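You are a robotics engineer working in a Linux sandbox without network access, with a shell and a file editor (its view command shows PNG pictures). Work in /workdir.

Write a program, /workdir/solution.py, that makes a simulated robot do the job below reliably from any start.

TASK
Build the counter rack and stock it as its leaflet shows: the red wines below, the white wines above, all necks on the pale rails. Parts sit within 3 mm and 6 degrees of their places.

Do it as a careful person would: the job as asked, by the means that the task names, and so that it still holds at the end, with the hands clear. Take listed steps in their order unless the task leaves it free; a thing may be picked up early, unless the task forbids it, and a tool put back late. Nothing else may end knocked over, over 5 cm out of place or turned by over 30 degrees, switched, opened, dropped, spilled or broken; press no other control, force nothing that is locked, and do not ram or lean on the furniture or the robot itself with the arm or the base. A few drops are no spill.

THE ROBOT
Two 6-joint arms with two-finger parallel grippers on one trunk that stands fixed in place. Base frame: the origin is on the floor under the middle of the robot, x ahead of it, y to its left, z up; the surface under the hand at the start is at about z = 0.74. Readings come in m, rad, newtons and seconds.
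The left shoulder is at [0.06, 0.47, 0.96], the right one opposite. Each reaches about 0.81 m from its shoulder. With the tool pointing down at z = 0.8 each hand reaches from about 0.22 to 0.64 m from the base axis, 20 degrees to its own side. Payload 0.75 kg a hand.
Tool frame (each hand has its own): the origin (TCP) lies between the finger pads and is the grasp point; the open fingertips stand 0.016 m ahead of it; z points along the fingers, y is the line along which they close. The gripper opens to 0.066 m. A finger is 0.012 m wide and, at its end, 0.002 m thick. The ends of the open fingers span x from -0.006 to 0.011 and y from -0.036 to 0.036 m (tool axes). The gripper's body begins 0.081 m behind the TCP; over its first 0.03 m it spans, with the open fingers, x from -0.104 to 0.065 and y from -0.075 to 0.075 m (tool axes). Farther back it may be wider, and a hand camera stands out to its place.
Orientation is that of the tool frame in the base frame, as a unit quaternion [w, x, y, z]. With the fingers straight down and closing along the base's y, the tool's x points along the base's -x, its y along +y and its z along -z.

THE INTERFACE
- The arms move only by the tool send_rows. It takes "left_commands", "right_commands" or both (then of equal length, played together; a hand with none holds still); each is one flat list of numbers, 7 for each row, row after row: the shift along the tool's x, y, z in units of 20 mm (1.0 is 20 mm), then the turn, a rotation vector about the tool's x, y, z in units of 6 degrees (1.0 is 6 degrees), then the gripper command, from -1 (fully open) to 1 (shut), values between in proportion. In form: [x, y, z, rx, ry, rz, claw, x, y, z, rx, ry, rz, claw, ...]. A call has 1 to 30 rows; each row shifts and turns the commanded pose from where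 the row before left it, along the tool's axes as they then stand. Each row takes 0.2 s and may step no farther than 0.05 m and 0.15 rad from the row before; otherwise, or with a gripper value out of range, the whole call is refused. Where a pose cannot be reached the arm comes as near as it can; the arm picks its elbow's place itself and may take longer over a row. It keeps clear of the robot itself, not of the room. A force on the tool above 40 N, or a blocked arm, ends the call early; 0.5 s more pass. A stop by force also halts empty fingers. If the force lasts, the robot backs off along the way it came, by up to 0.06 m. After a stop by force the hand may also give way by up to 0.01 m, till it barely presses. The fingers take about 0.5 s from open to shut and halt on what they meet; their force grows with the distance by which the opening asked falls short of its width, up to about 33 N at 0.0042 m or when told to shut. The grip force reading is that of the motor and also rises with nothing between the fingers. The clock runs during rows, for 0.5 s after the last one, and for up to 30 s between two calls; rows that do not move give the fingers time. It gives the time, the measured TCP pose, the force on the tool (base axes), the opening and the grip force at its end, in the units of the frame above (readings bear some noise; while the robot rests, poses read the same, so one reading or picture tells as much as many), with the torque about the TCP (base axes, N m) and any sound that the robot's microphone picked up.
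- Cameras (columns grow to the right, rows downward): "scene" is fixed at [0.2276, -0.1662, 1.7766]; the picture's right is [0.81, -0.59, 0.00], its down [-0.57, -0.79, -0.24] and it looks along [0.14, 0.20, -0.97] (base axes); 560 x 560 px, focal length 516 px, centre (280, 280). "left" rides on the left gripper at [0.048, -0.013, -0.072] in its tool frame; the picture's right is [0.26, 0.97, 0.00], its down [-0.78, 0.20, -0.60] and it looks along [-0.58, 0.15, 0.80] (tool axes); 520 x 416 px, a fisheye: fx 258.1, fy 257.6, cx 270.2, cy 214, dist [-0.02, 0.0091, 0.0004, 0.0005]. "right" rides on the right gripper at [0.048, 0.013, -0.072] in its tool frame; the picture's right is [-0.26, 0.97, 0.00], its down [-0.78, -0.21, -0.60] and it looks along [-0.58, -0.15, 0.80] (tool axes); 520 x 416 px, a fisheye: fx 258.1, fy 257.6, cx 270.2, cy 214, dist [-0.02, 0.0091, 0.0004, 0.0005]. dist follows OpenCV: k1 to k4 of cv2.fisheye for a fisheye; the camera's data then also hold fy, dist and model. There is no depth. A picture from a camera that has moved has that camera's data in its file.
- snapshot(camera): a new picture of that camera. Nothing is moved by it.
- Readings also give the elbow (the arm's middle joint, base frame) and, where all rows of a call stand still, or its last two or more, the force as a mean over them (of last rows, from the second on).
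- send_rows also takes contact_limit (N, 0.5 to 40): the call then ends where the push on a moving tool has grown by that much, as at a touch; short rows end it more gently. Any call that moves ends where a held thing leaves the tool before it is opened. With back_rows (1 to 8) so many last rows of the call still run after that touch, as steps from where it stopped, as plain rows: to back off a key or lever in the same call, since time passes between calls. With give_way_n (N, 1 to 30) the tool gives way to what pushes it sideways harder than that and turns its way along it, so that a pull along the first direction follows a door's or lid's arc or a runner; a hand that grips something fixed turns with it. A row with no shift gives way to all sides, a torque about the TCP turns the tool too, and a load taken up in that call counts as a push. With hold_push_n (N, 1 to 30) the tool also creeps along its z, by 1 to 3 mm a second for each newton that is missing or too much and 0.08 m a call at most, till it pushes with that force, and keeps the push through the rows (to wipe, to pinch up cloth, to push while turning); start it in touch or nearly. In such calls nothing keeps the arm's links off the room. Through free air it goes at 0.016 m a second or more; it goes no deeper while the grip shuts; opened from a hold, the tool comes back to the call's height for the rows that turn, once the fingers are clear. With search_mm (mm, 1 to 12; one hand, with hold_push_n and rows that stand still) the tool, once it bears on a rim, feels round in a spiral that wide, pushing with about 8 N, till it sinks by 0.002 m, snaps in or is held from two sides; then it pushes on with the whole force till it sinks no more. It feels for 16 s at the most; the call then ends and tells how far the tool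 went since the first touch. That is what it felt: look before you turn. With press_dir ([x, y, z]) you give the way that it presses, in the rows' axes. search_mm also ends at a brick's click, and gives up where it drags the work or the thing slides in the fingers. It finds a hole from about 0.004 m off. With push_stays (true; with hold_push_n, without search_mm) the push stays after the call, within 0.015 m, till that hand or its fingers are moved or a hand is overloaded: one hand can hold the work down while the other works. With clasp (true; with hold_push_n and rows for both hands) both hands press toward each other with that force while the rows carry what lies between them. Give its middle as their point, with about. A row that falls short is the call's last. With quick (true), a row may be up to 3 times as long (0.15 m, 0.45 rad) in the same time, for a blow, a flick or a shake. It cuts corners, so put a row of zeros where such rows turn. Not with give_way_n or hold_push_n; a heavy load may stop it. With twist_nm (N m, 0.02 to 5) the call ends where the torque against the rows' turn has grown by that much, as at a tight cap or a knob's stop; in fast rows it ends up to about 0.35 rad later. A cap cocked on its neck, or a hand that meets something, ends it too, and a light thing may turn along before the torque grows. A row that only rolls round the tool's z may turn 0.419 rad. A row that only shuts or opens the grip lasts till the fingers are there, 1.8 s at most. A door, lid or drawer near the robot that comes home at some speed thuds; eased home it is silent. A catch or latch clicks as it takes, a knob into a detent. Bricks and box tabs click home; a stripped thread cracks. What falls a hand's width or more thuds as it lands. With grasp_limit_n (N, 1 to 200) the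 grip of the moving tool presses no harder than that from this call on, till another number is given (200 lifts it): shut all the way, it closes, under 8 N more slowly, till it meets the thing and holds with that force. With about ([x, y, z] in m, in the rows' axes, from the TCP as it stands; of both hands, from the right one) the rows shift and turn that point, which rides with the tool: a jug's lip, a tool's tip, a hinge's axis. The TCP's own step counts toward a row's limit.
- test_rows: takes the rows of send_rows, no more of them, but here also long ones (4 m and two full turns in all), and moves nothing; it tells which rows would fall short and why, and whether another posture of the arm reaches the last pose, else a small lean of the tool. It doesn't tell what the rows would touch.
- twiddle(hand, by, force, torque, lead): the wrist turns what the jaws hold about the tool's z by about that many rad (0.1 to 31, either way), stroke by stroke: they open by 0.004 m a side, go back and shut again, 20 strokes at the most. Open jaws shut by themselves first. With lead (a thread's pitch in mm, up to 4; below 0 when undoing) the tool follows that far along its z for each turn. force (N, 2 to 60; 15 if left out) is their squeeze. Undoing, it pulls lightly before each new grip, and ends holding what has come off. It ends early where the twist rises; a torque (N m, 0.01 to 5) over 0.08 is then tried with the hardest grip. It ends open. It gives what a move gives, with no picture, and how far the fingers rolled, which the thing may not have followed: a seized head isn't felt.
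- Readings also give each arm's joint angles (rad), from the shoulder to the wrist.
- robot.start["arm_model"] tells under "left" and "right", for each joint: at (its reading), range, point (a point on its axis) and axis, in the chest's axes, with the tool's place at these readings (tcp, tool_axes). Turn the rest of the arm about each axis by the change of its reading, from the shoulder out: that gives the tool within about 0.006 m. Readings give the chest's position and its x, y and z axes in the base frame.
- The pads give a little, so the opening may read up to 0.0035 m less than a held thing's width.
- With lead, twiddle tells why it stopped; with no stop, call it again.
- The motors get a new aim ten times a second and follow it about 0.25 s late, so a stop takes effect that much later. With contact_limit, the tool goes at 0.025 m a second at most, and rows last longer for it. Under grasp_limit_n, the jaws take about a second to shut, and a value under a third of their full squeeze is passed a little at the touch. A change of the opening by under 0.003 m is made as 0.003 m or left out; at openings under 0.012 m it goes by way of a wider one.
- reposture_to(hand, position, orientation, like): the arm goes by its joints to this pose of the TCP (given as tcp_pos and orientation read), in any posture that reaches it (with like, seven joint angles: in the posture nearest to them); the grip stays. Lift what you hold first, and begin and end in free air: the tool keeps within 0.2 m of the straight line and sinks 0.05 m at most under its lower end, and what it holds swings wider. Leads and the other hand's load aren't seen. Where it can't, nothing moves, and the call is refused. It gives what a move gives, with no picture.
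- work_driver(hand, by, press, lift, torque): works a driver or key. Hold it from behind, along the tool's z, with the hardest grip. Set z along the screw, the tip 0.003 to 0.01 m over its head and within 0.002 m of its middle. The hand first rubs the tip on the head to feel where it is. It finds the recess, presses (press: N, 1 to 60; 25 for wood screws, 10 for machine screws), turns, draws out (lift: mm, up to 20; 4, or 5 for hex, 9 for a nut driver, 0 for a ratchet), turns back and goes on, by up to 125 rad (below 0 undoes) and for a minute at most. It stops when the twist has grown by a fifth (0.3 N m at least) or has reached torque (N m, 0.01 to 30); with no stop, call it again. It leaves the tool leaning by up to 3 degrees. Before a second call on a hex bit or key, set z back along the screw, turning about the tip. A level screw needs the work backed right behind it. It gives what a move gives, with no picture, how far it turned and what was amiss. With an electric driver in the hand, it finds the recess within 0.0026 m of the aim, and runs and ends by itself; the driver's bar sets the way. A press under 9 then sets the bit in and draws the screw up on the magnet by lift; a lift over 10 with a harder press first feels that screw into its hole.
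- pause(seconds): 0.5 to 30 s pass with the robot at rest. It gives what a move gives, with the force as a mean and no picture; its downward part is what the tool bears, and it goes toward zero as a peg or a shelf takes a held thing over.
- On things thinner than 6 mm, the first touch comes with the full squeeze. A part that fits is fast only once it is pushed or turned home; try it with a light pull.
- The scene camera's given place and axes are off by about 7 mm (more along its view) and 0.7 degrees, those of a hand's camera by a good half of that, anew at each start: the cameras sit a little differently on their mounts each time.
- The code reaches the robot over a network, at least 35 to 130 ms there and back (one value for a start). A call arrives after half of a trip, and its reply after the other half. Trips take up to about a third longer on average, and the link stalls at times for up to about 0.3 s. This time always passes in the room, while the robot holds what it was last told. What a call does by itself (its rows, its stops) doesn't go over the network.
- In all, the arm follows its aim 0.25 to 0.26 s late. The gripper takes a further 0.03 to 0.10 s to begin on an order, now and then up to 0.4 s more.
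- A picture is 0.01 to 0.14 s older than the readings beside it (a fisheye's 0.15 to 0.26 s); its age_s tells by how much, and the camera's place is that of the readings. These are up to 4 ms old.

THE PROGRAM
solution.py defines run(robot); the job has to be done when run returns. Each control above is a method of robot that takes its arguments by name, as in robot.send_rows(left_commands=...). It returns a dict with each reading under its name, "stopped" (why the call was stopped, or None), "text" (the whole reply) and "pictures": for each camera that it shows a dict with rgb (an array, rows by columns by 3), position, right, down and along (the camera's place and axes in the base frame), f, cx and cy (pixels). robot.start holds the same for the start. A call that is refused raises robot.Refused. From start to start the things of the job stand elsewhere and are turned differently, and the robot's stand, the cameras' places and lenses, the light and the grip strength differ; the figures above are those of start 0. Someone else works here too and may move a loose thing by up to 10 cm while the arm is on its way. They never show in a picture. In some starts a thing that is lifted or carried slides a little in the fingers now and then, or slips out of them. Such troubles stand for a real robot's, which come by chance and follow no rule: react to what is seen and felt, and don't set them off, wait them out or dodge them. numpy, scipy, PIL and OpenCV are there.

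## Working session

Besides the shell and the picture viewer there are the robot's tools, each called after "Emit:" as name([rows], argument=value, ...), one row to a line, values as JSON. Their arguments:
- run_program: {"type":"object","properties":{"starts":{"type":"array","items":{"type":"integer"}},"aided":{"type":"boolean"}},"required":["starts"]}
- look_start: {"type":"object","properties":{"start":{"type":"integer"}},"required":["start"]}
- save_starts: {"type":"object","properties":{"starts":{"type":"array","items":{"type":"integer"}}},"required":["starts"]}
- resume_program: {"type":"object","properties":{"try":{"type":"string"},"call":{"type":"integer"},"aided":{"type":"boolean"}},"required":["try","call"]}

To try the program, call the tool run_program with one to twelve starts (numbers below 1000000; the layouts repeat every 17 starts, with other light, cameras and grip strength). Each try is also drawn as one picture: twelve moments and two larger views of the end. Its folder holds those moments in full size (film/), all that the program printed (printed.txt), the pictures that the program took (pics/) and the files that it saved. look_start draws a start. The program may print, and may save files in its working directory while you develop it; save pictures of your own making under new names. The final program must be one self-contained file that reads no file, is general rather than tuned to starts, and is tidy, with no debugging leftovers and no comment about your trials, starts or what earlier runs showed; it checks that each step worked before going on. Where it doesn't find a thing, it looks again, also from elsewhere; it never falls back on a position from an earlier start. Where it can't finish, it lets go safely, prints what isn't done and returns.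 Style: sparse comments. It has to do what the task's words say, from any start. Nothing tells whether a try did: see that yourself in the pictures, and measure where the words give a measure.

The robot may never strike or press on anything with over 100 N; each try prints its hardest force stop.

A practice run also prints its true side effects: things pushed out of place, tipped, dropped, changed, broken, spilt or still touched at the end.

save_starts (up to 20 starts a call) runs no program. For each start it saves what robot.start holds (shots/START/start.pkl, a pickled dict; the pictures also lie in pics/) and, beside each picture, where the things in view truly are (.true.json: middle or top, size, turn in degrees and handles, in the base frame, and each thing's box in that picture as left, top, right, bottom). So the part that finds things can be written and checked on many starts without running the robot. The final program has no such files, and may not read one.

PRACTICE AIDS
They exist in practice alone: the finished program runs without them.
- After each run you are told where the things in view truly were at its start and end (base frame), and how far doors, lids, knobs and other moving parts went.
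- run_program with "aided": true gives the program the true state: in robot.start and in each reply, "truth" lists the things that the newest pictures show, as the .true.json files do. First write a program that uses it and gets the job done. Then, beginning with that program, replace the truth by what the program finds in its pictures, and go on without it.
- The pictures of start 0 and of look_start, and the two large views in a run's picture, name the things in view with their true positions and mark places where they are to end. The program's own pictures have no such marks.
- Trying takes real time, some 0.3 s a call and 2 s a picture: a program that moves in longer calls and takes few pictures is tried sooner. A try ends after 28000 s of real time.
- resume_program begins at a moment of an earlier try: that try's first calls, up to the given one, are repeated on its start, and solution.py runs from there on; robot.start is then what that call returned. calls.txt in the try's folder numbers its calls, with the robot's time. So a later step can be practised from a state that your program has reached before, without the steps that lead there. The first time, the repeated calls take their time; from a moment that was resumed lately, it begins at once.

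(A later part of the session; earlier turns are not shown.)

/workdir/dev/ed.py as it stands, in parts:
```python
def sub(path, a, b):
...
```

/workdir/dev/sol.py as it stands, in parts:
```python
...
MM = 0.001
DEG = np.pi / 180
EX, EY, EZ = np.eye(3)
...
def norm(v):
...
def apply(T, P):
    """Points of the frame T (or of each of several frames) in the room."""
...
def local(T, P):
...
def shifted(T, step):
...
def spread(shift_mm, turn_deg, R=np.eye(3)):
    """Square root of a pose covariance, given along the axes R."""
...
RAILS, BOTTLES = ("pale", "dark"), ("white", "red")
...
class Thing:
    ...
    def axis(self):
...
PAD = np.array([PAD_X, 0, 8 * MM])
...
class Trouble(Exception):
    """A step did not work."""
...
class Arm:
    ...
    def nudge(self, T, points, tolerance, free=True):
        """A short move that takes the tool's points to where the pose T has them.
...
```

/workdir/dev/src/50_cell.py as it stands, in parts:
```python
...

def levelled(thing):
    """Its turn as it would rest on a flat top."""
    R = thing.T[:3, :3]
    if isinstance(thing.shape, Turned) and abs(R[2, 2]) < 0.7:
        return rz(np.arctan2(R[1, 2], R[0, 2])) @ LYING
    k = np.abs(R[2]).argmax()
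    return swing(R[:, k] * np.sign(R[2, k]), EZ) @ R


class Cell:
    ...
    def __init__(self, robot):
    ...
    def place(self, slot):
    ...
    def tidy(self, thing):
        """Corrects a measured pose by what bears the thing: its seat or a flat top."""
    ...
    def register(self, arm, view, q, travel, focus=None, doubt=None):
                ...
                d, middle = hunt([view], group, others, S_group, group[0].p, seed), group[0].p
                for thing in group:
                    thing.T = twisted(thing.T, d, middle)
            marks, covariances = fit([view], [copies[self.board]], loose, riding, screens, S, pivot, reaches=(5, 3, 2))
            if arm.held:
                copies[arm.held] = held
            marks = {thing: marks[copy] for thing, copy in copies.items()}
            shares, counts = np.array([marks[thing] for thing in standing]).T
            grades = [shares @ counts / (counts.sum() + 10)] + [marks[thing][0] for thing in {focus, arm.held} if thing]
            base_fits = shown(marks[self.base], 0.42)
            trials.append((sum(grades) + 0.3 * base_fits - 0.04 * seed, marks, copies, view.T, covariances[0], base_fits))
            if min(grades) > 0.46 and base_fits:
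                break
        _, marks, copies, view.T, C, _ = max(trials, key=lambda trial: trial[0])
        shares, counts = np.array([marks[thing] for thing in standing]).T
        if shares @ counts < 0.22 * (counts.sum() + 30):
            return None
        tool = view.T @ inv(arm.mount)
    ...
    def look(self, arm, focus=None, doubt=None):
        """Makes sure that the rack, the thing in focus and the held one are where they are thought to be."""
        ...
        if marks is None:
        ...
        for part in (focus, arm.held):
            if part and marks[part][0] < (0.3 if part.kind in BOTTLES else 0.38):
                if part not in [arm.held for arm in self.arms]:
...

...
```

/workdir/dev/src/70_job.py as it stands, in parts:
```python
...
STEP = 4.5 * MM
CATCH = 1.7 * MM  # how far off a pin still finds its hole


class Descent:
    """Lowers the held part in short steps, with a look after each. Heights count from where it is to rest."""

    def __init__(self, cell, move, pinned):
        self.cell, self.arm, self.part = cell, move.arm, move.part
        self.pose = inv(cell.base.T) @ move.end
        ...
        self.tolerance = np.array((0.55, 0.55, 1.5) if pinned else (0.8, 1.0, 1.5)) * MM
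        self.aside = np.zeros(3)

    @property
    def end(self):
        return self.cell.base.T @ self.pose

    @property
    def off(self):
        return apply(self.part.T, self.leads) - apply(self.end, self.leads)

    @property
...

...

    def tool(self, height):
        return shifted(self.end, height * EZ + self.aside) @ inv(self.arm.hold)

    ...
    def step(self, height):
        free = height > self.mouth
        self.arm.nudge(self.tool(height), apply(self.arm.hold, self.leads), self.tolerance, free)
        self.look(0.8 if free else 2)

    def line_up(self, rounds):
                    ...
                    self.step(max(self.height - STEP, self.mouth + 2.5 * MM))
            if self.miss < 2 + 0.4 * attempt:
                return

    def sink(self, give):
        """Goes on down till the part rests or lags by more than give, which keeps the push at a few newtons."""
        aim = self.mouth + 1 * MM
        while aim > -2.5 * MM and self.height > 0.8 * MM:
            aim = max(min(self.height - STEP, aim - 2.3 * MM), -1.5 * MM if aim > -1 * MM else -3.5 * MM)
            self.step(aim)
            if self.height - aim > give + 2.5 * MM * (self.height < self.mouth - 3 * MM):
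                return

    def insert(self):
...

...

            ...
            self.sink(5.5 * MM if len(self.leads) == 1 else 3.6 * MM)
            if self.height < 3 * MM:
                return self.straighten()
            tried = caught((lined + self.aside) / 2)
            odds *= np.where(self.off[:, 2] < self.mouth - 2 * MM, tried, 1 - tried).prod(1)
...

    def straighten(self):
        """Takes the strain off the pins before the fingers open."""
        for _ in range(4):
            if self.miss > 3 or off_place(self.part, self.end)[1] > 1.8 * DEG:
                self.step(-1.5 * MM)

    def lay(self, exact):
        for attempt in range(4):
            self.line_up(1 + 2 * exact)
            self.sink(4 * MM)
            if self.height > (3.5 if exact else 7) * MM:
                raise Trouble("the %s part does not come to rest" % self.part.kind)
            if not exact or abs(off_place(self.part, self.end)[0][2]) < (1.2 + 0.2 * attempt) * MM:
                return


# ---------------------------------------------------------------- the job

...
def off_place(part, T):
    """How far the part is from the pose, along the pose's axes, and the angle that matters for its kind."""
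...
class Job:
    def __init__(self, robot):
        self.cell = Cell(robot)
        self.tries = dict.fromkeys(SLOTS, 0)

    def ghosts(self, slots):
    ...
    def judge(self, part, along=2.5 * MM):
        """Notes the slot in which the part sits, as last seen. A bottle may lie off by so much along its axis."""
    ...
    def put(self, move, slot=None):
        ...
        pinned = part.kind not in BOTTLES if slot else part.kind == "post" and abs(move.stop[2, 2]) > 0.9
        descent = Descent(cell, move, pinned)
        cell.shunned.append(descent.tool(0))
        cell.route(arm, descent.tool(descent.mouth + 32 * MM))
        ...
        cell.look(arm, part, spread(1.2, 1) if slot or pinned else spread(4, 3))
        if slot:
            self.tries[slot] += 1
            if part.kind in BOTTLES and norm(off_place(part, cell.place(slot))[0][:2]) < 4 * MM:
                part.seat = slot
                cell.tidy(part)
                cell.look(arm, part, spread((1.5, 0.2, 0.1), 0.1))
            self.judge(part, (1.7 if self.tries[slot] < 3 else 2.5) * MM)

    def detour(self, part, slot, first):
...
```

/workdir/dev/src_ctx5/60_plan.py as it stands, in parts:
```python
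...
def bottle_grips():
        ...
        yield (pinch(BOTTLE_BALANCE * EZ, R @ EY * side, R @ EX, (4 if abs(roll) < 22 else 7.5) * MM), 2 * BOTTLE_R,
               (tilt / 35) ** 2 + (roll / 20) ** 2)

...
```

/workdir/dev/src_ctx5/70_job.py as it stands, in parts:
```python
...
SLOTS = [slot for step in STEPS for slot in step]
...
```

```bash
cd /workdir/dev && cp -r src src_ctx6 && cat > e1.py <<'E'
from ed import sub
J='src/70_job.py'
sub(J,'''    def __init__(self, cell, move, pinned):
        self.cell, self.arm, self.part = cell, move.arm, move.part''','''    def __init__(self, cell, move, pinned, aside):
        self.cell, self.arm, self.part = cell, move.arm, move.part''')
sub(J,'''        self.aside = np.zeros(3)

''','''        self.aside = aside
        self.pinch = None

''')
sub(J,'''    def tool(self, height):
''','''    @property
    def lean(self):
        """How far the pads hold a post beside its hole's axis."""
        return (apply(self.arm.T, self.pinch) - self.end[:3, 3] - self.aside) * (1, 1, 0) * (len(self.leads) == 1)

    def tool(self, height):
''')
sub(J,'''        free = height > self.mouth
        self.arm.nudge(self.tool(height), apply(self.arm.hold, self.leads), self.tolerance, free)
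        self.look(0.8 if free else 2)
''','''        arm, free = self.arm, height > self.mouth
        if len(self.leads) == 1 and self.height < self.mouth - 3 * MM:
            # In its hole a post swivels between the pads, so only their place counts.
            arm.nudge(shifted(arm.T, (height - self.height) * EZ - self.lean), [self.pinch], self.tolerance, False)
        else:
            arm.nudge(self.tool(height), apply(arm.hold, self.leads), self.tolerance, free)
        self.look(0.8 if free or self.part.kind in BOTTLES else 2)
''')
sub(J,'''            if self.miss < 2 + 0.4 * attempt:
                return
''','''            if self.miss < 2 + 0.4 * attempt:
                break
        self.pinch = apply(self.arm.hold, local(self.arm.hold, PAD) * EZ)
''')
sub(J,'''        while aim > -2.5 * MM and self.height > 0.8 * MM:
            aim = max(min(self.height - STEP, aim - 2.3 * MM), -1.5 * MM if aim > -1 * MM else -3.5 * MM)
            self.step(aim)
            if self.height - aim > give + 2.5 * MM * (self.height < self.mouth - 3 * MM):
                return
''','''        while aim > -0.5 * MM and self.height > RESTING:
            aim = max(min(self.height - STEP, aim - 2.3 * MM), -0.5 * MM)
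            self.step(aim)
            if self.height - aim > give + 2.5 * MM * (self.height < self.mouth - 3 * MM):
                return

    def rest(self):
        """Presses lightly till the part sinks no more and stands straight, so that it neither drops nor springs."""
        stalled = False
        for _ in range(5):
            before = self.height
            down = stalled or before < RESTING
            if down and norm(self.lean) < 1.1 * MM:
                return
            self.step(before - (0.8 if down else 2.3) * MM)
            stalled = abs(self.height - before) < 0.4 * MM
''')
sub(J,'''            if self.height < 3 * MM:
                return self.straighten()
''','''            if self.height < 5 * MM:
                self.rest()
                if self.height < 3 * MM:
                    return
''')
sub(J,'''    def straighten(self):
        """Takes the strain off the pins before the fingers open."""
        for _ in range(4):
            if self.miss > 3 or off_place(self.part, self.end)[1] > 1.8 * DEG:
                self.step(-1.5 * MM)

''','')
sub(J,'''            self.sink(4 * MM)
            if self.height > (3.5 if exact else 7) * MM:
                raise Trouble("the %s part does not come to rest" % self.part.kind)
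            if not exact or abs(off_place(self.part, self.end)[0][2]) < (1.2 + 0.2 * attempt) * MM:
                return
''','''            self.sink(4 * MM)
            self.rest()
            off = self.off.mean(0) - self.aside
            if off[2] > (4.5 if exact else 7) * MM:
                raise Trouble("the %s part does not come to rest" % self.part.kind)
            if not exact or abs(off @ self.part.axis) < (1.2 + 0.2 * attempt) * MM:
                return
''')
sub(J,'''CATCH = 1.7 * MM  # how far off a pin still finds its hole
''','''CATCH = 1.7 * MM  # how far off a pin still finds its hole
RESTING = 1.2 * MM  # a part that is seen no higher than this rests
''')
sub(J,'''        self.tries = dict.fromkeys(SLOTS, 0)
''','''        self.misses = {slot: [] for slot in SLOTS}
''')
sub(J,'''        descent = Descent(cell, move, pinned)
''','''        misses = self.misses.get(slot, [])
        descent = Descent(cell, move, pinned, -sum(misses[1:], np.zeros(3)))
''')
sub(J,'''        if slot:
            self.tries[slot] += 1
            if part.kind in BOTTLES and norm(off_place(part, cell.place(slot))[0][:2]) < 4 * MM:
                part.seat = slot
                cell.tidy(part)
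                cell.look(arm, part, spread((1.5, 0.2, 0.1), 0.1))
            self.judge(part, (1.7 if self.tries[slot] < 3 else 2.5) * MM)
''','''        if slot:
            if part.kind in BOTTLES and norm(off_place(part, cell.place(slot))[0][:2]) < 4 * MM:
                part.seat = slot
                cell.tidy(part)
                cell.look(arm, part, spread((1.5, 0.2, 0.1), 0.1))
                misses.append(0.8 * (part.p - cell.place(slot)[:3, 3]))
            self.judge(part, (1.7 if len(misses) < 4 else 2.5) * MM)
''')
P='src/60_plan.py'
sub(P,'''               (tilt / 35) ** 2 + (roll / 20) ** 2)''','''               (tilt / 35) ** 2 + (roll / 20) ** 2 + 2 * (side > 0))''')
C='src/50_cell.py'
sub(C,'''            grades = [shares @ counts / (counts.sum() + 10)] + [marks[thing][0] for thing in {focus, arm.held} if thing]
''','''            grades = [shares @ counts / (counts.sum() + 10)] + [grade(thing, marks) for thing in {focus, arm.held} if thing]
''')
sub(C,'''            trials.append((sum(grades) + 0.3 * base_fits - 0.04 * seed,''','''            trials.append((sum(grades) + 0.3 * base_fits - 0.06 * seed,''')
sub(C,'''            if part and marks[part][0] < (0.3 if part.kind in BOTTLES else 0.38):''','''            if part and grade(part, marks) < 0.38:''')
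sub(C,'''def levelled(thing):''','''def grade(part, marks):
    """Its share of matched edges, allowing for the faint outline of glass."""
    return marks[part][0] + 0.08 * (part.kind in BOTTLES)


def levelled(thing):''')
E
python3 e1.py && ./build.sh dev && cat exp1.py | head -70; cat hist.py; python3 hist.py 023 post
```

```text
def _exp(robot):
    job = Job(robot); cell = job.cell
    cell.survey()
    for _ in range(2):
        move, slot = job.choose(STEPS[0]); job.take(move); job.deliver(move.arm, slot)
    move, slot = job.choose(STEPS[1]); job.take(move)
    arm, part = move.arm, move.part
    move = Move([arm], Stance(cell, part, cell.place(slot), "seat", Grips([(inv(arm.hold), arm.width, 0)])))
    d = Descent(cell, move, True)
    cell.route(arm, d.tool(d.mouth + 32 * MM)); d.look(2); d.line_up(3)
    for h in (11, 6.5, 2.5, 0.5): d.step(h * MM)
    hold0, pose0 = arm.hold, d.pose
    def truth():
        tr = _state["truth"]
        b = [t for t in tr if "base" in t["name"]]
        p = min([t for t in tr if "post" in t["name"]], key=lambda t: norm(np.array(t["centre"]) - d.end[:3, 3]))
        return min(p["tilt"], 180 - p["tilt"]), p["centre"], b[0]["centre"] if b else None
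    plan = [(h, 0, 0, 0) for h in (1.5, 2.5, 3.5, 1.5, 2.5, 3.5)]
    plan += [(0.5, t * s, ax, soft) for t, soft in ((2, 2), (3, 2), (4, 2), (4, 1), (5, 1)) for ax in (1, 0) for s in (1, -1)]
    plan += [(5, 0, 0, 1), (8, 0, 0, 1), (2.5, 2, 1, 0), (2.5, -2, 0, 0), (5, 0, 0, 0), (0.5, 3, 1, 0), (0.5, -3, 0, 0), (8, 0, 0, 0)]
    for h, tilt, ax, soft in plan:
        R = arm.T[:3, :3]; y = unit(R[:, 1] * (1, 1, 0)); axis = y if ax else np.cross(y, EZ)
        d.step((h + 4) * MM)
        E0 = cell.base.T @ pose0
        d.pose = inv(cell.base.T) @ twisted(E0, np.r_[0, 0, 0, axis * tilt * DEG], E0[:3, 3] - 29 * MM * EZ)
        d.step((h + 3) * MM); d.step(h * MM)
        s = "h %.1f tilt %d ax %d soft %d: est h %.1f true %s" % (h, tilt, ax, soft, d.height * 1000, truth()[:2])
        if soft:
            r = robot.send_rows(**{arm.name + "_commands": [0, 0, 0, 0, 0, 0, 1] * 6}, grasp_limit_n=soft); arm.read(r)
            cell.snapshot(arm.name); s += " | soft %s w %.1f" % (truth()[:2], arm.width * 1000)
        arm.held = None; arm.opening = 0.03
        r = robot.send_rows(**{arm.name + "_commands": [0, 0, 0, 0, 0, 0, 1 - 2 * 0.03 / 0.066] * 5}, grasp_limit_n=200); arm.read(r)
        cell.snapshot(arm.name); t = truth(); s += " | open %s" % (t,)
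        _say("EXP", s)
        if t[0] > 1 or abs(t[1][2] - 0.812) > 0.002: print("BLOW", s); return
        d.pose = pose0; part.T = d.end
        cell.look(arm, part, spread(1, 0.5))
        arm.settle(d.end @ inv(hold0), np.array([0.7, 0.7, 1.2]) * MM, 3)
        arm.grip(0); arm.held = part; arm.hold = inv(arm.T) @ d.end
        d.look(2)
_run = _exp
from util import *
# truth history: prints when a not-held thing changes place
run=sys.argv[1];L=pickle.load(open(glob.glob(f'/workdir/runs/{run}*/log.pkl')[0],'rb'))
pat=sys.argv[2].split(',');thr=float(sys.argv[3]) if len(sys.argv)>3 else 0.0012
last={}
for i,e in enumerate(L):
    tr=e['truth']; tr=tr['things'] if isinstance(tr,dict) else tr
    for t in tr or []:
        if any(p in t['name'] for p in pat):
            c=np.array(t['centre']);k=t['name']
            if k not in last or np.abs(c-last[k][0]).max()>thr or abs(t['yaw']-last[k][1])>1.5:
                last[k]=(c,t['yaw'])
                print(i,k,c,{a:b for a,b in t.items() if a in('turn','turned','tilt','yaw')})
0 brass rack post [ 0.542 -0.022  0.785] {'yaw': -118.0, 'tilt': 0}
0 brass rack post [ 0.535 -0.171  0.785] {'yaw': -75.0, 'tilt': 0}
0 brass rack post [ 0.307 -0.105  0.785] {'yaw': 20.0, 'tilt': 0}
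0 brass rack post [ 0.499 -0.162  0.785] {'yaw': -131.0, 'tilt': 0}
1 brass rack post [ 0.542 -0.022  0.785] {'yaw': -118.0, 'tilt': 0}
1 brass rack post [ 0.535 -0.171  0.785] {'yaw': -75.0, 'tilt': 0}
1 brass rack post [ 0.307 -0.105  0.785] {'yaw': 20.0, 'tilt': 0}
1 brass rack post [ 0.499 -0.162  0.785] {'yaw': -131.0, 'tilt': 0}
2 brass rack post [ 0.542 -0.022  0.785] {'yaw': -118.0, 'tilt': 0}
2 brass rack post [ 0.535 -0.171  0.785] {'yaw': -75.0, 'tilt': 0}
2 brass rack post [ 0.307 -0.105  0.785] {'yaw': 20.0, 'tilt': 0}
2 brass rack post [ 0.499 -0.162  0.785] {'yaw': -131.0, 'tilt': 0}
3 brass rack post [ 0.542 -0.022  0.785] {'yaw': -118.0, 'tilt': 0}
3 brass rack post [ 0.535 -0.171  0.785] {'yaw': -75.0, 'tilt': 0}
3 brass rack post [ 0.307 -0.105  0.785] {'yaw': 20.0, 'tilt': 0}
3 brass rack post [ 0.499 -0.162  0.785] {'yaw': -131.0, 'tilt': 0}
4 brass rack post [ 0.542 -0.022  0.785] {'yaw': -118.0, 'tilt': 0}
4 brass rack post [ 0.535 -0.171  0.785] {'yaw': -75.0, 'tilt': 0}
4 brass rack post [ 0.307 -0.105  0.785] {'yaw': 20.0, 'tilt': 0}
4 brass rack post [ 0.499 -0.162  0.785] {'yaw': -131.0, 'tilt': 0}
5 brass rack post [ 0.542 -0.022  0.785] {'yaw': -118.0, 'tilt': 0}
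5 brass rack post [ 0.535 -0.171  0.785] {'yaw': -75.0, 'tilt': 0}
5 brass rack post [ 0.307 -0.105  0.785] {'yaw': 20.0, 'tilt': 0}
5 brass rack post [ 0.499 -0.162  0.785] {'yaw': -131.0, 'tilt': 0}
6 brass rack post [ 0.542 -0.022  0.785] {'yaw': -118.0, 'tilt': 0}
6 brass rack post [ 0.535 -0.171  0.785] {'yaw': -75.0, 'tilt': 0}
6 brass rack post [ 0.307 -0.105  0.785] {'yaw': 20.0, 'tilt': 0}
6 brass rack post [ 0.499 -0.162  0.785] {'yaw': -131.0, 'tilt': 0}
7 brass rack post [ 0.542 -0.022  0.785] {'yaw': -118.0, 'tilt': 0}
7 brass rack post [ 0.535 -0.171  0.785] {'yaw': -75.0, 'tilt': 0}
7 brass rack post [ 0.307 -0.105  0.785] {'yaw': 20.0, 'tilt': 0}
7 brass rack post [ 0.499 -0.162  0.785] {'yaw': -131.0, 'tilt': 0}
8 brass rack post [ 0.542 -0.022  0.785] {'yaw': -118.0, 'tilt': 0}
8 brass rack post [ 0.535 -0.171  0.785] {'yaw': -75.0, 'tilt': 0}
8 brass rack post [ 0.307 -0.105  0.785] {'yaw': 20.0, 'tilt': 0}
8 brass rack post [ 0.499 -0.162  0.785] {'yaw': -131.0, 'tilt': 0}
9 brass rack post [ 0.542 -0.022  0.785] {'yaw': -118.0, 'tilt': 0}
9 brass rack post [ 0.535 -0.171  0.785] {'yaw': -75.0, 'tilt': 0}
9 brass rack post [ 0.307 -0.105  0.785] {'yaw': 20.0, 'tilt': 0}
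9 brass rack post [ 0.499 -0.162  0.785] {'yaw': -131.0, 'tilt': 0}
10 brass rack post [ 0.542 -0.022  0.785] {'yaw': -118.0, 'tilt': 0}
10 brass rack post [ 0.535 -0.171  0.785] {'yaw': -75.0, 'tilt': 0}
10 brass rack post [ 0.307 -0.105  0.785] {'yaw': 20.0, 'tilt': 0}
10 brass rack post [ 0.499 -0.162  0.785] {'yaw': -131.0, 'tilt': 0}
11 brass rack post [ 0.542 -0.022  0.785] {'yaw': -118.0, 'tilt': 0}
11 brass rack post [ 0.535 -0.171  0.785] {'yaw': -75.0, 'tilt': 0}
11 brass rack post [ 0.307 -0.105  0.785] {'yaw': 20.0, 'tilt': 0}
11 brass rack post [ 0.499 -0.162  0.785] {'yaw': -131.0, 'tilt': 0}
12 brass rack post [ 0.542 -0.022  0.785] {'yaw': -118.0, 'tilt': 0}
12 brass rack post [ 0.535 -0.171  0.785] {'yaw': -75.0, 'tilt': 0}
12 brass rack post [ 0.307 -0.105  0.785] {'yaw': 20.0, 'tilt': 0}
12 brass rack post [ 0.499 -0.162  0.785] {'yaw': -131.0, 'tilt': 0}
13 brass rack post [ 0.542 -0.022  0.785] {'yaw': -118.0, 'tilt': 0}
13 brass rack post [ 0.535 -0.171  0.785] {'yaw': -75.0, 'tilt': 0}
13 brass rack post [ 0.307 -0.105  0.785] {'yaw': 20.0, 'tilt': 0}
13 brass rack post [ 0.499 -0.162  0.785] {'yaw': -131.0, 'tilt': 0}
14 brass rack post [ 0.542 -0.022  0.785] {'yaw': -118.0, 'tilt': 0}
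14 brass rack post [ 0.535 -0.171  0.785] {'yaw': -75.0, 'tilt': 0}
14 brass rack post [ 0.307 -0.105  0.785] {'yaw': 20.0, 'tilt': 0}
14 brass rack post [ 0.499 -0.162  0.785] {'yaw': -131.0, 'tilt': 0}
15 brass rack post [ 0.542 -0.022  0.785] {'yaw': -118.0, 'tilt': 0}
15 brass rack post [ 0.535 -0.171  0.785] {'yaw': -75.0, 'tilt': 0}
15 brass rack post [ 0.307 -0.105  0.785] {'yaw': 20.0, 'tilt': 0}
15 brass rack post [ 0.499 -0.162  0.785] {'yaw': -131.0, 'tilt': 0}
16 brass rack post [ 0.542 -0.022  0.785] {'yaw': -118.0, 'tilt': 0}
16 brass rack post [ 0.535 -0.171  0.785] {'yaw': -75.0, 'tilt': 0}
16 brass rack post [ 0.307 -0.105  0.785] {'yaw': 20.0, 'tilt': 0}
16 brass rack post [ 0.499 -0.162  0.785] {'yaw': -131.0, 'tilt': 0}
17 brass rack post [ 0.542 -0.022  0.785] {'yaw': -118.0, 'tilt': 0}
17 brass rack post [ 0.535 -0.171  0.785] {'yaw': -75.0, 'tilt': 0}
17 brass rack post [ 0.307 -0.105  0.785] {'yaw': 20.0, 'tilt': 0}
17 brass rack post [ 0.499 -0.162  0.785] {'yaw': -131.0, 'tilt': 0}
18 brass rack post [ 0.542 -0.022  0.785] {'yaw': -118.0, 'tilt': 0}
18 brass rack post [ 0.535 -0.171  0.785] {'yaw': -75.0, 'tilt': 0}
18 brass rack post [ 0.307 -0.105  0.785] {'yaw': 20.0, 'tilt': 0}
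18 brass rack post [ 0.499 -0.162  0.785] {'yaw': -131.0, 'tilt': 0}
19 brass rack post [ 0.542 -0.022  0.785] {'yaw': -118.0, 'tilt': 0}
19 brass rack post [ 0.535 -0.171  0.785] {'yaw': -75.0, 'tilt': 0}
19 brass rack post [ 0.307 -0.105  0.785] {'yaw': 20.0, 'tilt': 0}
19 brass rack post [ 0.499 -0.162  0.785] {'yaw': -131.0, 'tilt': 0}
20 brass rack post [ 0.542 -0.022  0.785] {'yaw': -118.0, 'tilt': 0}
20 brass rack post [ 0.535 -0.171  0.785] {'yaw': -75.0, 'tilt': 0}
20 brass rack post [ 0.307 -0.105  0.785] {'yaw': 20.0, 'tilt': 0}
20 brass rack post [ 0.499 -0.162  0.785] {'yaw': -131.0, 'tilt': 0}
21 brass rack post [ 0.542 -0.022  0.785] {'yaw': -118.0, 'tilt': 0}
21 brass rack post [ 0.535 -0.171  0.785] {'yaw': -75.0, 'tilt': 0}
21 brass rack post [ 0.307 -0.105  0.785] {'yaw': 20.0, 'tilt': 0}
21 brass rack post [ 0.499 -0.162  0.785] {'yaw': -131.0, 'tilt': 0}
22 brass rack post [ 0.542 -0.022  0.785] {'yaw': -118.0, 'tilt': 0}
22 brass rack post [ 0.535 -0.171  0.785] {'yaw': -75.0, 'tilt': 0}
22 brass rack post [ 0.307 -0.105  0.785] {'yaw': 20.0, 'tilt': 0}
22 brass rack post [ 0.499 -0.162  0.785] {'yaw': -131.0, 'tilt': 0}
23 brass rack post [ 0.542 -0.022  0.785] {'yaw': -118.0, 'tilt': 0}
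23 brass rack post [ 0.535 -0.171  0.785] {'yaw': -75.0, 'tilt': 0}
23 brass rack post [ 0.307 -0.105  0.785] {'yaw': 20.0, 'tilt': 0}
23 brass rack post [ 0.499 -0.162  0.785] {'yaw': -131.0, 'tilt': 0}
24 brass rack post [ 0.542 -0.022  0.785] {'yaw': -118.0, 'tilt': 0}
24 brass rack post [ 0.535 -0.171  0.785] {'yaw': -75.0, 'tilt': 0}
24 brass rack post [ 0.307 -0.105  0.785] {'yaw': 20.0, 'tilt': 0}
24 brass rack post [ 0.499 -0.162  0.785] {'yaw': -131.0, 'tilt': 0}
25 brass rack post [ 0.542 -0.022  0.785] {'yaw': -118.0, 'tilt': 0}
25 brass rack post [ 0.535 -0.171  0.785] {'yaw': -75.0, 'tilt': 0}
25 brass rack post [ 0.307 -0.105  0.785] {'yaw': 20.0, 'tilt': 0}
25 brass rack post [ 0.499 -0.162  0.785] {'yaw': -131.0, 'tilt': 0}
26 brass rack post [ 0.542 -0.022  0.785] {'yaw': -118.0, 'tilt': 0}
26 brass rack post [ 0.535 -0.171  0.785] {'yaw': -75.0, 'tilt': 0}
26 brass rack post [ 0.307 -0.105  0.785] {'yaw': 20.0, 'tilt': 0}
26 brass rack post [ 0.499 -0.162  0.785] {'yaw': -131.0, 'tilt': 0}
27 brass rack post [ 0.542 -0.022  0.785] {'yaw': -118.0, 'tilt': 0}
27 brass rack post [ 0.535 -0.171  0.785] {'yaw': -75.0, 'tilt': 0}
27 brass rack post [ 0.307 -0.105  0.785] {'yaw': 20.0, 'tilt': 0}
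27 brass rack post [ 0.499 -0.162  0.785] {'yaw': -131.0, 'tilt': 0}
28 brass rack post [ 0.542 -0.022  0.785] {'yaw': -118.0, 'tilt': 0}
28 brass rack post [ 0.535 -0.171  0.785] {'yaw': -75.0, 'tilt': 0}
28 brass rack post [ 0.307 -0.105  0.785] {'yaw': 20.0, 'tilt': 0}
28 brass rack post [ 0.499 -0.162  0.785] {'yaw': -131.0, 'tilt': 0}
29 brass rack post [ 0.542 -0.022  0.785] {'yaw': -118.0, 'tilt': 0}
29 brass rack post [ 0.535 -0.171  0.785] {'yaw': -75.0, 'tilt': 0}
29 brass rack post [ 0.307 -0.105  0.785] {'yaw': 20.0, 'tilt': 0}
29 brass rack post [ 0.499 -0.162  0.785] {'yaw': -131.0, 'tilt': 0}
30 brass rack post [ 0.542 -0.022  0.785] {'yaw': -118.0, 'tilt': 0}
30 brass rack post [ 0.535 -0.171  0.785] {'yaw': -75.0, 'tilt': 0}
30 brass rack post [ 0.307 -0.105  0.785] {'yaw': 20.0, 'tilt': 0}
30 brass rack post [ 0.499 -0.162  0.785] {'yaw': -131.0, 'tilt': 0}
31 brass rack post [ 0.542 -0.022  0.785] {'yaw': -118.0, 'tilt': 0}
31 brass rack post [ 0.535 -0.171  0.785] {'yaw': -75.0, 'tilt': 0}
31 brass rack post [ 0.307 -0.105  0.785] {'yaw': 20.0, 'tilt': 0}
31 brass rack post [ 0.499 -0.162  0.785] {'yaw': -131.0, 'tilt': 0}
32 brass rack post [ 0.542 -0.022  0.785] {'yaw': -118.0, 'tilt': 0}
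32 brass rack post [ 0.535 -0.171  0.785] {'yaw': -75.0, 'tilt': 0}
32 brass rack post [ 0.307 -0.105  0.785] {'yaw': 20.0, 'tilt': 0}
32 brass rack post [ 0.499 -0.162  0.785] {'yaw': -131.0, 'tilt': 0}
33 brass rack post [ 0.542 -0.022  0.785] {'yaw': -118.0, 'tilt': 0}
33 brass rack post [ 0.535 -0.171  0.785] {'yaw': -75.0, 'tilt': 0}
33 brass rack post [ 0.307 -0.105  0.785] {'yaw': 20.0, 'tilt': 0}
33 brass rack post [ 0.499 -0.162  0.785] {'yaw': -131.0, 'tilt': 0}
34 brass rack post [ 0.542 -0.022  0.785] {'yaw': -118.0, 'tilt': 0}
34 brass rack post [ 0.535 -0.171  0.785] {'yaw': -75.0, 'tilt': 0}
34 brass rack post [ 0.307 -0.105  0.785] {'yaw': 20.0, 'tilt': 0}
34 brass rack post [ 0.499 -0.162  0.785] {'yaw': -131.0, 'tilt': 0}
35 brass rack post [ 0.542 -0.022  0.785] {'yaw': -118.0, 'tilt': 0}
35 brass rack post [ 0.535 -0.171  0.785] {'yaw': -75.0, 'tilt': 0}
35 brass rack post [ 0.307 -0.105  0.785] {'yaw': 20.0, 'tilt': 0}
35 brass rack post [ 0.499 -0.162  0.785] {'yaw': -131.0, 'tilt': 0}
36 brass rack post [ 0.542 -0.022  0.785] {'yaw': -118.0, 'tilt': 0}
36 brass rack post [ 0.535 -0.171  0.785] {'yaw': -75.0, 'tilt': 0}
36 brass rack post [ 0.307 -0.105  0.785] {'yaw': 20.0, 'tilt': 0}
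36 brass rack post [ 0.499 -0.162  0.785] {'yaw': -131.0, 'tilt': 0}
37 brass rack post [ 0.542 -0.022  0.785] {'yaw': -118.0, 'tilt': 0}
37 brass rack post [ 0.535 -0.171  0.785] {'yaw': -75.0, 'tilt': 0}
37 brass rack post [ 0.307 -0.105  0.785] {'yaw': 20.0, 'tilt': 0}
37 brass rack post [ 0.499 -0.162  0.785] {'yaw': -131.0, 'tilt': 0}
38 brass rack post [ 0.542 -0.022  0.785] {'yaw': -118.0, 'tilt': 0}
38 brass rack post [ 0.535 -0.171  0.785] {'yaw': -75.0, 'tilt': 0}
38 brass rack post [ 0.307 -0.105  0.785] {'yaw': 20.0, 'tilt': 0}
38 brass rack post [ 0.499 -0.162  0.785] {'yaw': -131.0, 'tilt': 0}
39 brass rack post [ 0.542 -0.022  0.785] {'yaw': -118.0, 'tilt': 0}
39 brass rack post [ 0.535 -0.171  0.785] {'yaw': -75.0, 'tilt': 0}
39 brass rack post [ 0.307 -0.105  0.785] {'yaw': 20.0, 'tilt': 0}
39 brass rack post [ 0.499 -0.162  0.785] {'yaw': -131.0, 'tilt': 0}
40 brass rack post [ 0.542 -0.022  0.785] {'yaw': -118.0, 'tilt': 0}
40 brass rack post [ 0.535 -0.171  0.785] {'yaw': -75.0, 'tilt': 0}
40 brass rack post [ 0.307 -0.105  0.785] {'yaw': 20.0, 'tilt': 0}
40 brass rack post [ 0.499 -0.162  0.785] {'yaw': -131.0, 'tilt': 0}
41 brass rack post [ 0.542 -0.022  0.825] {'yaw': -118.0, 'tilt': 1}
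41 brass rack post [ 0.535 -0.171  0.785] {'yaw': -75.0, 'tilt': 0}
41 brass rack post [ 0.307 -0.105  0.785] {'yaw': 20.0, 'tilt': 0}
41 brass rack post [ 0.499 -0.162  0.785] {'yaw': -131.0, 'tilt': 0}
42 brass rack post [0.358 0.088 0.855] {'yaw': -77.0, 'tilt': 0}
42 brass rack post [ 0.535 -0.171  0.785] {'yaw': -75.0, 'tilt': 0}
42 brass rack post [ 0.307 -0.105  0.785] {'yaw': 20.0, 'tilt': 0}
42 brass rack post [ 0.499 -0.162  0.785] {'yaw': -131.0, 'tilt': 0}
43 brass rack post [0.362 0.089 0.838] {'yaw': -77.0, 'tilt': 0}
43 brass rack post [ 0.535 -0.171  0.785] {'yaw': -75.0, 'tilt': 0}
< truncated lines 230-545 >
...535 -0.171  0.785] {'yaw': -75.0, 'tilt': 0}
122 brass rack post [0.541 0.135 0.759] {'yaw': -146.0, 'tilt': 90}
122 brass rack post [ 0.499 -0.162  0.785] {'yaw': -131.0, 'tilt': 0}
123 brass rack post [0.359 0.113 0.812] {'yaw': -174.0, 'tilt': 0}
123 brass rack post [ 0.535 -0.171  0.785] {'yaw': -75.0, 'tilt': 0}
123 brass rack post [0.541 0.135 0.759] {'yaw': -146.0, 'tilt': 90}
123 brass rack post [ 0.499 -0.162  0.785] {'yaw': -131.0, 'tilt': 0}
124 brass rack post [0.359 0.113 0.812] {'yaw': -174.0, 'tilt': 0}
124 brass rack post [ 0.535 -0.171  0.785] {'yaw': -75.0, 'tilt': 0}
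124 brass rack post [0.541 0.135 0.759] {'yaw': -146.0, 'tilt': 90}
124 brass rack post [ 0.499 -0.162  0.785] {'yaw': -131.0, 'tilt': 0}
125 brass rack post [0.359 0.113 0.812] {'yaw': -174.0, 'tilt': 0}
125 brass rack post [ 0.535 -0.171  0.785] {'yaw': -75.0, 'tilt': 0}
125 brass rack post [0.541 0.135 0.759] {'yaw': -146.0, 'tilt': 90}
125 brass rack post [ 0.499 -0.162  0.785] {'yaw': -131.0, 'tilt': 0}
126 brass rack post [0.359 0.113 0.812] {'yaw': -174.0, 'tilt': 0}
126 brass rack post [ 0.535 -0.171  0.785] {'yaw': -75.0, 'tilt': 0}
126 brass rack post [0.541 0.135 0.759] {'yaw': -146.0, 'tilt': 90}
126 brass rack post [ 0.499 -0.162  0.785] {'yaw': -131.0, 'tilt': 0}
127 brass rack post [0.359 0.113 0.812] {'yaw': -174.0, 'tilt': 0}
127 brass rack post [ 0.535 -0.171  0.785] {'yaw': -75.0, 'tilt': 0}
127 brass rack post [0.541 0.135 0.759] {'yaw': -146.0, 'tilt': 90}
127 brass rack post [ 0.499 -0.162  0.785] {'yaw': -131.0, 'tilt': 0}
128 brass rack post [0.359 0.113 0.812] {'yaw': -174.0, 'tilt': 0}
128 brass rack post [ 0.535 -0.171  0.785] {'yaw': -75.0, 'tilt': 0}
128 brass rack post [0.541 0.135 0.759] {'yaw': -146.0, 'tilt': 90}
128 brass rack post [ 0.499 -0.162  0.785] {'yaw': -131.0, 'tilt': 0}
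129 brass rack post [0.359 0.113 0.812] {'yaw': -174.0, 'tilt': 0}
129 brass rack post [ 0.535 -0.171  0.785] {'yaw': -75.0, 'tilt': 0}
129 brass rack post [0.541 0.135 0.759] {'yaw': -146.0, 'tilt': 90}
129 brass rack post [ 0.499 -0.162  0.785] {'yaw': -131.0, 'tilt': 0}
130 brass rack post [0.359 0.113 0.812] {'yaw': -174.0, 'tilt': 0}
130 brass rack post [ 0.535 -0.171  0.785] {'yaw': -75.0, 'tilt': 0}
130 brass rack post [0.541 0.135 0.759] {'yaw': -146.0, 'tilt': 90}
130 brass rack post [ 0.499 -0.162  0.785] {'yaw': -131.0, 'tilt': 0}
131 brass rack post [0.359 0.113 0.812] {'yaw': -174.0, 'tilt': 0}
131 brass rack post [ 0.535 -0.171  0.785] {'yaw': -75.0, 'tilt': 0}
131 brass rack post [0.541 0.135 0.759] {'yaw': -146.0, 'tilt': 90}
131 brass rack post [ 0.499 -0.162  0.785] {'yaw': -131.0, 'tilt': 0}
132 brass rack post [0.359 0.113 0.812] {'yaw': -174.0, 'tilt': 0}
132 brass rack post [ 0.535 -0.171  0.785] {'yaw': -75.0, 'tilt': 0}
132 brass rack post [0.541 0.135 0.759] {'yaw': -146.0, 'tilt': 90}
132 brass rack post [ 0.499 -0.162  0.785] {'yaw': -131.0, 'tilt': 0}
133 brass rack post [0.359 0.113 0.812] {'yaw': -174.0, 'tilt': 0}
133 brass rack post [ 0.535 -0.171  0.785] {'yaw': -75.0, 'tilt': 0}
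133 brass rack post [0.541 0.135 0.759] {'yaw': -146.0, 'tilt': 90}
133 brass rack post [ 0.499 -0.162  0.785] {'yaw': -131.0, 'tilt': 0}
134 brass rack post [0.359 0.113 0.812] {'yaw': -174.0, 'tilt': 0}
134 brass rack post [ 0.535 -0.171  0.785] {'yaw': -75.0, 'tilt': 0}
134 brass rack post [0.541 0.135 0.759] {'yaw': -146.0, 'tilt': 90}
134 brass rack post [ 0.499 -0.162  0.785] {'yaw': -131.0, 'tilt': 0}
135 brass rack post [0.359 0.113 0.812] {'yaw': -174.0, 'tilt': 0}
135 brass rack post [ 0.535 -0.171  0.785] {'yaw': -75.0, 'tilt': 0}
135 brass rack post [0.541 0.135 0.759] {'yaw': -146.0, 'tilt': 90}
135 brass rack post [ 0.499 -0.162  0.785] {'yaw': -131.0, 'tilt': 0}
136 brass rack post [0.359 0.113 0.812] {'yaw': -174.0, 'tilt': 0}
136 brass rack post [ 0.535 -0.171  0.785] {'yaw': -75.0, 'tilt': 0}
136 brass rack post [0.541 0.135 0.759] {'yaw': -146.0, 'tilt': 90}
136 brass rack post [ 0.499 -0.162  0.785] {'yaw': -131.0, 'tilt': 0}
137 brass rack post [0.359 0.113 0.812] {'yaw': -174.0, 'tilt': 0}
137 brass rack post [ 0.535 -0.171  0.785] {'yaw': -75.0, 'tilt': 0}
137 brass rack post [0.541 0.135 0.759] {'yaw': -146.0, 'tilt': 90}
137 brass rack post [ 0.499 -0.162  0.785] {'yaw': -131.0, 'tilt': 0}
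138 brass rack post [0.359 0.113 0.812] {'yaw': -174.0, 'tilt': 0}
138 brass rack post [ 0.535 -0.171  0.785] {'yaw': -75.0, 'tilt': 0}
138 brass rack post [0.541 0.135 0.759] {'yaw': -146.0, 'tilt': 90}
138 brass rack post [ 0.499 -0.162  0.785] {'yaw': -131.0, 'tilt': 0}
139 brass rack post [0.359 0.113 0.812] {'yaw': -174.0, 'tilt': 0}
139 brass rack post [ 0.535 -0.171  0.785] {'yaw': -75.0, 'tilt': 0}
139 brass rack post [0.541 0.135 0.759] {'yaw': -146.0, 'tilt': 90}
139 brass rack post [ 0.499 -0.162  0.785] {'yaw': -131.0, 'tilt': 0}
140 brass rack post [0.359 0.113 0.812] {'yaw': -174.0, 'tilt': 0}
140 brass rack post [ 0.535 -0.171  0.785] {'yaw': -75.0, 'tilt': 0}
140 brass rack post [0.541 0.135 0.759] {'yaw': -146.0, 'tilt': 90}
140 brass rack post [ 0.499 -0.162  0.785] {'yaw': -131.0, 'tilt': 0}
141 brass rack post [0.359 0.113 0.812] {'yaw': -174.0, 'tilt': 0}
141 brass rack post [ 0.535 -0.171  0.785] {'yaw': -75.0, 'tilt': 0}
141 brass rack post [0.541 0.135 0.759] {'yaw': -146.0, 'tilt': 90}
141 brass rack post [ 0.499 -0.162  0.785] {'yaw': -131.0, 'tilt': 0}
142 brass rack post [0.359 0.113 0.812] {'yaw': -174.0, 'tilt': 0}
142 brass rack post [ 0.535 -0.171  0.785] {'yaw': -75.0, 'tilt': 0}
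142 brass rack post [0.541 0.135 0.759] {'yaw': -146.0, 'tilt': 90}
142 brass rack post [ 0.499 -0.162  0.785] {'yaw': -131.0, 'tilt': 0}
143 brass rack post [0.359 0.113 0.812] {'yaw': -174.0, 'tilt': 0}
143 brass rack post [ 0.535 -0.171  0.785] {'yaw': -75.0, 'tilt': 0}
143 brass rack post [0.541 0.135 0.759] {'yaw': -146.0, 'tilt': 90}
143 brass rack post [ 0.499 -0.162  0.785] {'yaw': -131.0, 'tilt': 0}
144 brass rack post [0.359 0.113 0.812] {'yaw': -174.0, 'tilt': 0}
144 brass rack post [ 0.535 -0.171  0.785] {'yaw': -75.0, 'tilt': 0}
144 brass rack post [0.541 0.135 0.759] {'yaw': -146.0, 'tilt': 90}
144 brass rack post [ 0.499 -0.162  0.785] {'yaw': -131.0, 'tilt': 0}
145 brass rack post [0.359 0.113 0.812] {'yaw': -174.0, 'tilt': 0}
145 brass rack post [ 0.535 -0.171  0.785] {'yaw': -75.0, 'tilt': 0}
145 brass rack post [0.541 0.135 0.759] {'yaw': -146.0, 'tilt': 90}
145 brass rack post [ 0.499 -0.162  0.785] {'yaw': -131.0, 'tilt': 0}
146 brass rack post [0.359 0.113 0.812] {'yaw': -174.0, 'tilt': 0}
146 brass rack post [ 0.535 -0.171  0.785] {'yaw': -75.0, 'tilt': 0}
146 brass rack post [0.541 0.135 0.759] {'yaw': -146.0, 'tilt': 90}
146 brass rack post [ 0.499 -0.162  0.785] {'yaw': -131.0, 'tilt': 0}
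147 brass rack post [0.359 0.113 0.812] {'yaw': -174.0, 'tilt': 0}
147 brass rack post [ 0.535 -0.171  0.785] {'yaw': -75.0, 'tilt': 0}
147 brass rack post [0.541 0.135 0.759] {'yaw': -146.0, 'tilt': 90}
147 brass rack post [ 0.499 -0.162  0.785] {'yaw': -131.0, 'tilt': 0}
148 brass rack post [0.359 0.113 0.812] {'yaw': -174.0, 'tilt': 0}
148 brass rack post [ 0.535 -0.171  0.785] {'yaw': -75.0, 'tilt': 0}
148 brass rack post [0.541 0.135 0.759] {'yaw': -146.0, 'tilt': 90}
148 brass rack post [ 0.499 -0.162  0.785] {'yaw': -131.0, 'tilt': 0}
149 brass rack post [0.359 0.113 0.812] {'yaw': -174.0, 'tilt': 0}
149 brass rack post [ 0.535 -0.171  0.785] {'yaw': -75.0, 'tilt': 0}
149 brass rack post [0.541 0.135 0.759] {'yaw': -146.0, 'tilt': 90}
149 brass rack post [ 0.499 -0.162  0.785] {'yaw': -131.0, 'tilt': 0}
150 brass rack post [0.359 0.113 0.812] {'yaw': -174.0, 'tilt': 0}
150 brass rack post [ 0.535 -0.171  0.785] {'yaw': -75.0, 'tilt': 0}
150 brass rack post [0.541 0.135 0.759] {'yaw': -146.0, 'tilt': 90}
150 brass rack post [ 0.499 -0.162  0.785] {'yaw': -131.0, 'tilt': 0}
151 brass rack post [0.359 0.113 0.812] {'yaw': -174.0, 'tilt': 0}
151 brass rack post [ 0.535 -0.171  0.785] {'yaw': -75.0, 'tilt': 0}
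151 brass rack post [0.541 0.135 0.759] {'yaw': -146.0, 'tilt': 90}
151 brass rack post [ 0.499 -0.162  0.785] {'yaw': -131.0, 'tilt': 0}
152 brass rack post [0.359 0.113 0.812] {'yaw': -174.0, 'tilt': 0}
152 brass rack post [ 0.535 -0.171  0.785] {'yaw': -75.0, 'tilt': 0}
152 brass rack post [0.541 0.135 0.759] {'yaw': -146.0, 'tilt': 90}
152 brass rack post [ 0.499 -0.162  0.785] {'yaw': -131.0, 'tilt': 0}
153 brass rack post [0.359 0.113 0.812] {'yaw': -174.0, 'tilt': 0}
153 brass rack post [ 0.535 -0.171  0.785] {'yaw': -75.0, 'tilt': 0}
153 brass rack post [0.541 0.135 0.759] {'yaw': -146.0, 'tilt': 90}
153 brass rack post [ 0.499 -0.162  0.785] {'yaw': -131.0, 'tilt': 0}
154 brass rack post [0.359 0.113 0.812] {'yaw': -174.0, 'tilt': 0}
154 brass rack post [ 0.535 -0.171  0.785] {'yaw': -75.0, 'tilt': 0}
154 brass rack post [0.541 0.135 0.759] {'yaw': -146.0, 'tilt': 90}
154 brass rack post [ 0.499 -0.162  0.785] {'yaw': -131.0, 'tilt': 0}
155 brass rack post [0.359 0.113 0.812] {'yaw': -174.0, 'tilt': 0}
155 brass rack post [ 0.535 -0.171  0.785] {'yaw': -75.0, 'tilt': 0}
155 brass rack post [0.541 0.135 0.759] {'yaw': -146.0, 'tilt': 90}
155 brass rack post [ 0.499 -0.162  0.785] {'yaw': -131.0, 'tilt': 0}
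156 brass rack post [0.359 0.113 0.812] {'yaw': -174.0, 'tilt': 0}
156 brass rack post [ 0.535 -0.171  0.785] {'yaw': -75.0, 'tilt': 0}
156 brass rack post [0.541 0.135 0.759] {'yaw': -146.0, 'tilt': 90}
156 brass rack post [ 0.499 -0.162  0.785] {'yaw': -131.0, 'tilt': 0}
157 brass rack post [0.359 0.113 0.812] {'yaw': -174.0, 'tilt': 0}
157 brass rack post [ 0.535 -0.171  0.785] {'yaw': -75.0, 'tilt': 0}
157 brass rack post [0.541 0.135 0.759] {'yaw': -146.0, 'tilt': 90}
157 brass rack post [ 0.499 -0.162  0.785] {'yaw': -131.0, 'tilt': 0}
158 brass rack post [0.359 0.113 0.812] {'yaw': -174.0, 'tilt': 0}
158 brass rack post [ 0.535 -0.171  0.785] {'yaw': -75.0, 'tilt': 0}
158 brass rack post [0.541 0.135 0.759] {'yaw': -146.0, 'tilt': 90}
158 brass rack post [ 0.499 -0.162  0.785] {'yaw': -131.0, 'tilt': 0}
159 brass rack post [0.359 0.113 0.812] {'yaw': -174.0, 'tilt': 0}
159 brass rack post [ 0.535 -0.171  0.785] {'yaw': -75.0, 'tilt': 0}
159 brass rack post [0.541 0.135 0.759] {'yaw': -146.0, 'tilt': 90}
159 brass rack post [ 0.499 -0.162  0.785] {'yaw': -131.0, 'tilt': 0}
160 brass rack post [0.359 0.113 0.812] {'yaw': -174.0, 'tilt': 0}
160 brass rack post [ 0.535 -0.171  0.785] {'yaw': -75.0, 'tilt': 0}
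160 brass rack post [0.541 0.135 0.759] {'yaw': -146.0, 'tilt': 90}
160 brass rack post [ 0.499 -0.162  0.785] {'yaw': -131.0, 'tilt': 0}
161 brass rack post [0.359 0.113 0.812] {'yaw': -174.0, 'tilt': 0}
161 brass rack post [ 0.535 -0.171  0.785] {'yaw': -75.0, 'tilt': 0}
161 brass rack post [0.541 0.135 0.759] {'yaw': -146.0, 'tilt': 90}
161 brass rack post [ 0.499 -0.162  0.785] {'yaw': -131.0, 'tilt': 0}
162 brass rack post [0.359 0.113 0.812] {'yaw': -174.0, 'tilt': 0}
162 brass rack post [ 0.535 -0.171  0.785] {'yaw': -75.0, 'tilt': 0}
162 brass rack post [0.541 0.135 0.759] {'yaw': -146.0, 'tilt': 90}
162 brass rack post [ 0.499 -0.162  0.785] {'yaw': -131.0, 'tilt': 0}
163 brass rack post [0.359 0.113 0.812] {'yaw': -174.0, 'tilt': 0}
163 brass rack post [ 0.535 -0.171  0.785] {'yaw': -75.0, 'tilt': 0}
163 brass rack post [0.541 0.135 0.759] {'yaw': -146.0, 'tilt': 90}
163 brass rack post [ 0.499 -0.162  0.785] {'yaw': -131.0, 'tilt': 0}
164 brass rack post [0.359 0.113 0.812] {'yaw': -174.0, 'tilt': 0}
164 brass rack post [ 0.535 -0.171  0.785] {'yaw': -75.0, 'tilt': 0}
164 brass rack post [0.541 0.135 0.759] {'yaw': -146.0, 'tilt': 90}
164 brass rack post [ 0.499 -0.162  0.785] {'yaw': -131.0, 'tilt': 0}
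165 brass rack post [0.359 0.113 0.812] {'yaw': -174.0, 'tilt': 0}
165 brass rack post [ 0.535 -0.171  0.785] {'yaw': -75.0, 'tilt': 0}
165 brass rack post [0.541 0.135 0.759] {'yaw': -146.0, 'tilt': 90}
165 brass rack post [ 0.499 -0.162  0.785] {'yaw': -131.0, 'tilt': 0}
166 brass rack post [0.359 0.113 0.812] {'yaw': -174.0, 'tilt': 0}
166 brass rack post [ 0.535 -0.171  0.785] {'yaw': -75.0, 'tilt': 0}
166 brass rack post [0.541 0.135 0.759] {'yaw': -146.0, 'tilt': 90}
166 brass rack post [ 0.499 -0.162  0.785] {'yaw': -131.0, 'tilt': 0}
167 brass rack post [0.359 0.113 0.812] {'yaw': -174.0, 'tilt': 0}
167 brass rack post [ 0.535 -0.171  0.785] {'yaw': -75.0, 'tilt': 0}
167 brass rack post [0.541 0.135 0.759] {'yaw': -146.0, 'tilt': 90}
167 brass rack post [ 0.499 -0.162  0.785] {'yaw': -131.0, 'tilt': 0}
168 brass rack post [0.359 0.113 0.812] {'yaw': -174.0, 'tilt': 0}
168 brass rack post [ 0.535 -0.171  0.785] {'yaw': -75.0, 'tilt': 0}
168 brass rack post [0.541 0.135 0.759] {'yaw': -146.0, 'tilt': 90}
168 brass rack post [ 0.499 -0.162  0.785] {'yaw': -131.0, 'tilt': 0}
169 brass rack post [0.359 0.113 0.812] {'yaw': -174.0, 'tilt': 0}
169 brass rack post [ 0.535 -0.171  0.785] {'yaw': -75.0, 'tilt': 0}
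169 brass rack post [0.541 0.135 0.759] {'yaw': -146.0, 'tilt': 90}
169 brass rack post [ 0.499 -0.162  0.785] {'yaw': -131.0, 'tilt': 0}
170 brass rack post [0.359 0.113 0.812] {'yaw': -174.0, 'tilt': 0}
170 brass rack post [ 0.535 -0.171  0.785] {'yaw': -75.0, 'tilt': 0}
170 brass rack post [0.541 0.135 0.759] {'yaw': -146.0, 'tilt': 90}
170 brass rack post [ 0.499 -0.162  0.785] {'yaw': -131.0, 'tilt': 0}
171 brass rack post [0.359 0.113 0.812] {'yaw': -174.0, 'tilt': 0}
171 brass rack post [ 0.535 -0.171  0.785] {'yaw': -75.0, 'tilt': 0}
171 brass rack post [0.541 0.135 0.759] {'yaw': -146.0, 'tilt': 90}
171 brass rack post [ 0.499 -0.162  0.785] {'yaw': -131.0, 'tilt': 0}
172 brass rack post [0.359 0.113 0.812] {'yaw': -174.0, 'tilt': 0}
172 brass rack post [ 0.535 -0.171  0.785] {'yaw': -75.0, 'tilt': 0}
172 brass rack post [0.541 0.135 0.759] {'yaw': -146.0, 'tilt': 90}
172 brass rack post [ 0.499 -0.162  0.785] {'yaw': -131.0, 'tilt': 0}
173 brass rack post [0.359 0.113 0.812] {'yaw': -174.0, 'tilt': 0}
173 brass rack post [ 0.535 -0.171  0.785] {'yaw': -75.0, 'tilt': 0}
173 brass rack post [0.541 0.135 0.759] {'yaw': -146.0, 'tilt': 90}
173 brass rack post [ 0.499 -0.162  0.785] {'yaw': -131.0, 'tilt': 0}
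174 brass rack post [0.359 0.113 0.812] {'yaw': -174.0, 'tilt': 0}
174 brass rack post [ 0.535 -0.171  0.785] {'yaw': -75.0, 'tilt': 0}
174 brass rack post [0.541 0.135 0.759] {'yaw': -146.0, 'tilt': 90}
174 brass rack post [ 0.499 -0.162  0.785] {'yaw': -131.0, 'tilt': 0}
175 brass rack post [0.359 0.113 0.812] {'yaw': -174.0, 'tilt': 0}
175 brass rack post [ 0.535 -0.171  0.785] {'yaw': -75.0, 'tilt': 0}
175 brass rack post [0.541 0.135 0.759] {'yaw': -146.0, 'tilt': 90}
175 brass rack post [ 0.499 -0.162  0.785] {'yaw': -131.0, 'tilt': 0}
176 brass rack post [0.359 0.113 0.812] {'yaw': -174.0, 'tilt': 0}
176 brass rack post [ 0.535 -0.171  0.785] {'yaw': -75.0, 'tilt': 0}
176 brass rack post [0.541 0.135 0.759] {'yaw': -146.0, 'tilt': 90}
176 brass rack post [ 0.499 -0.162  0.785] {'yaw': -131.0, 'tilt': 0}
```

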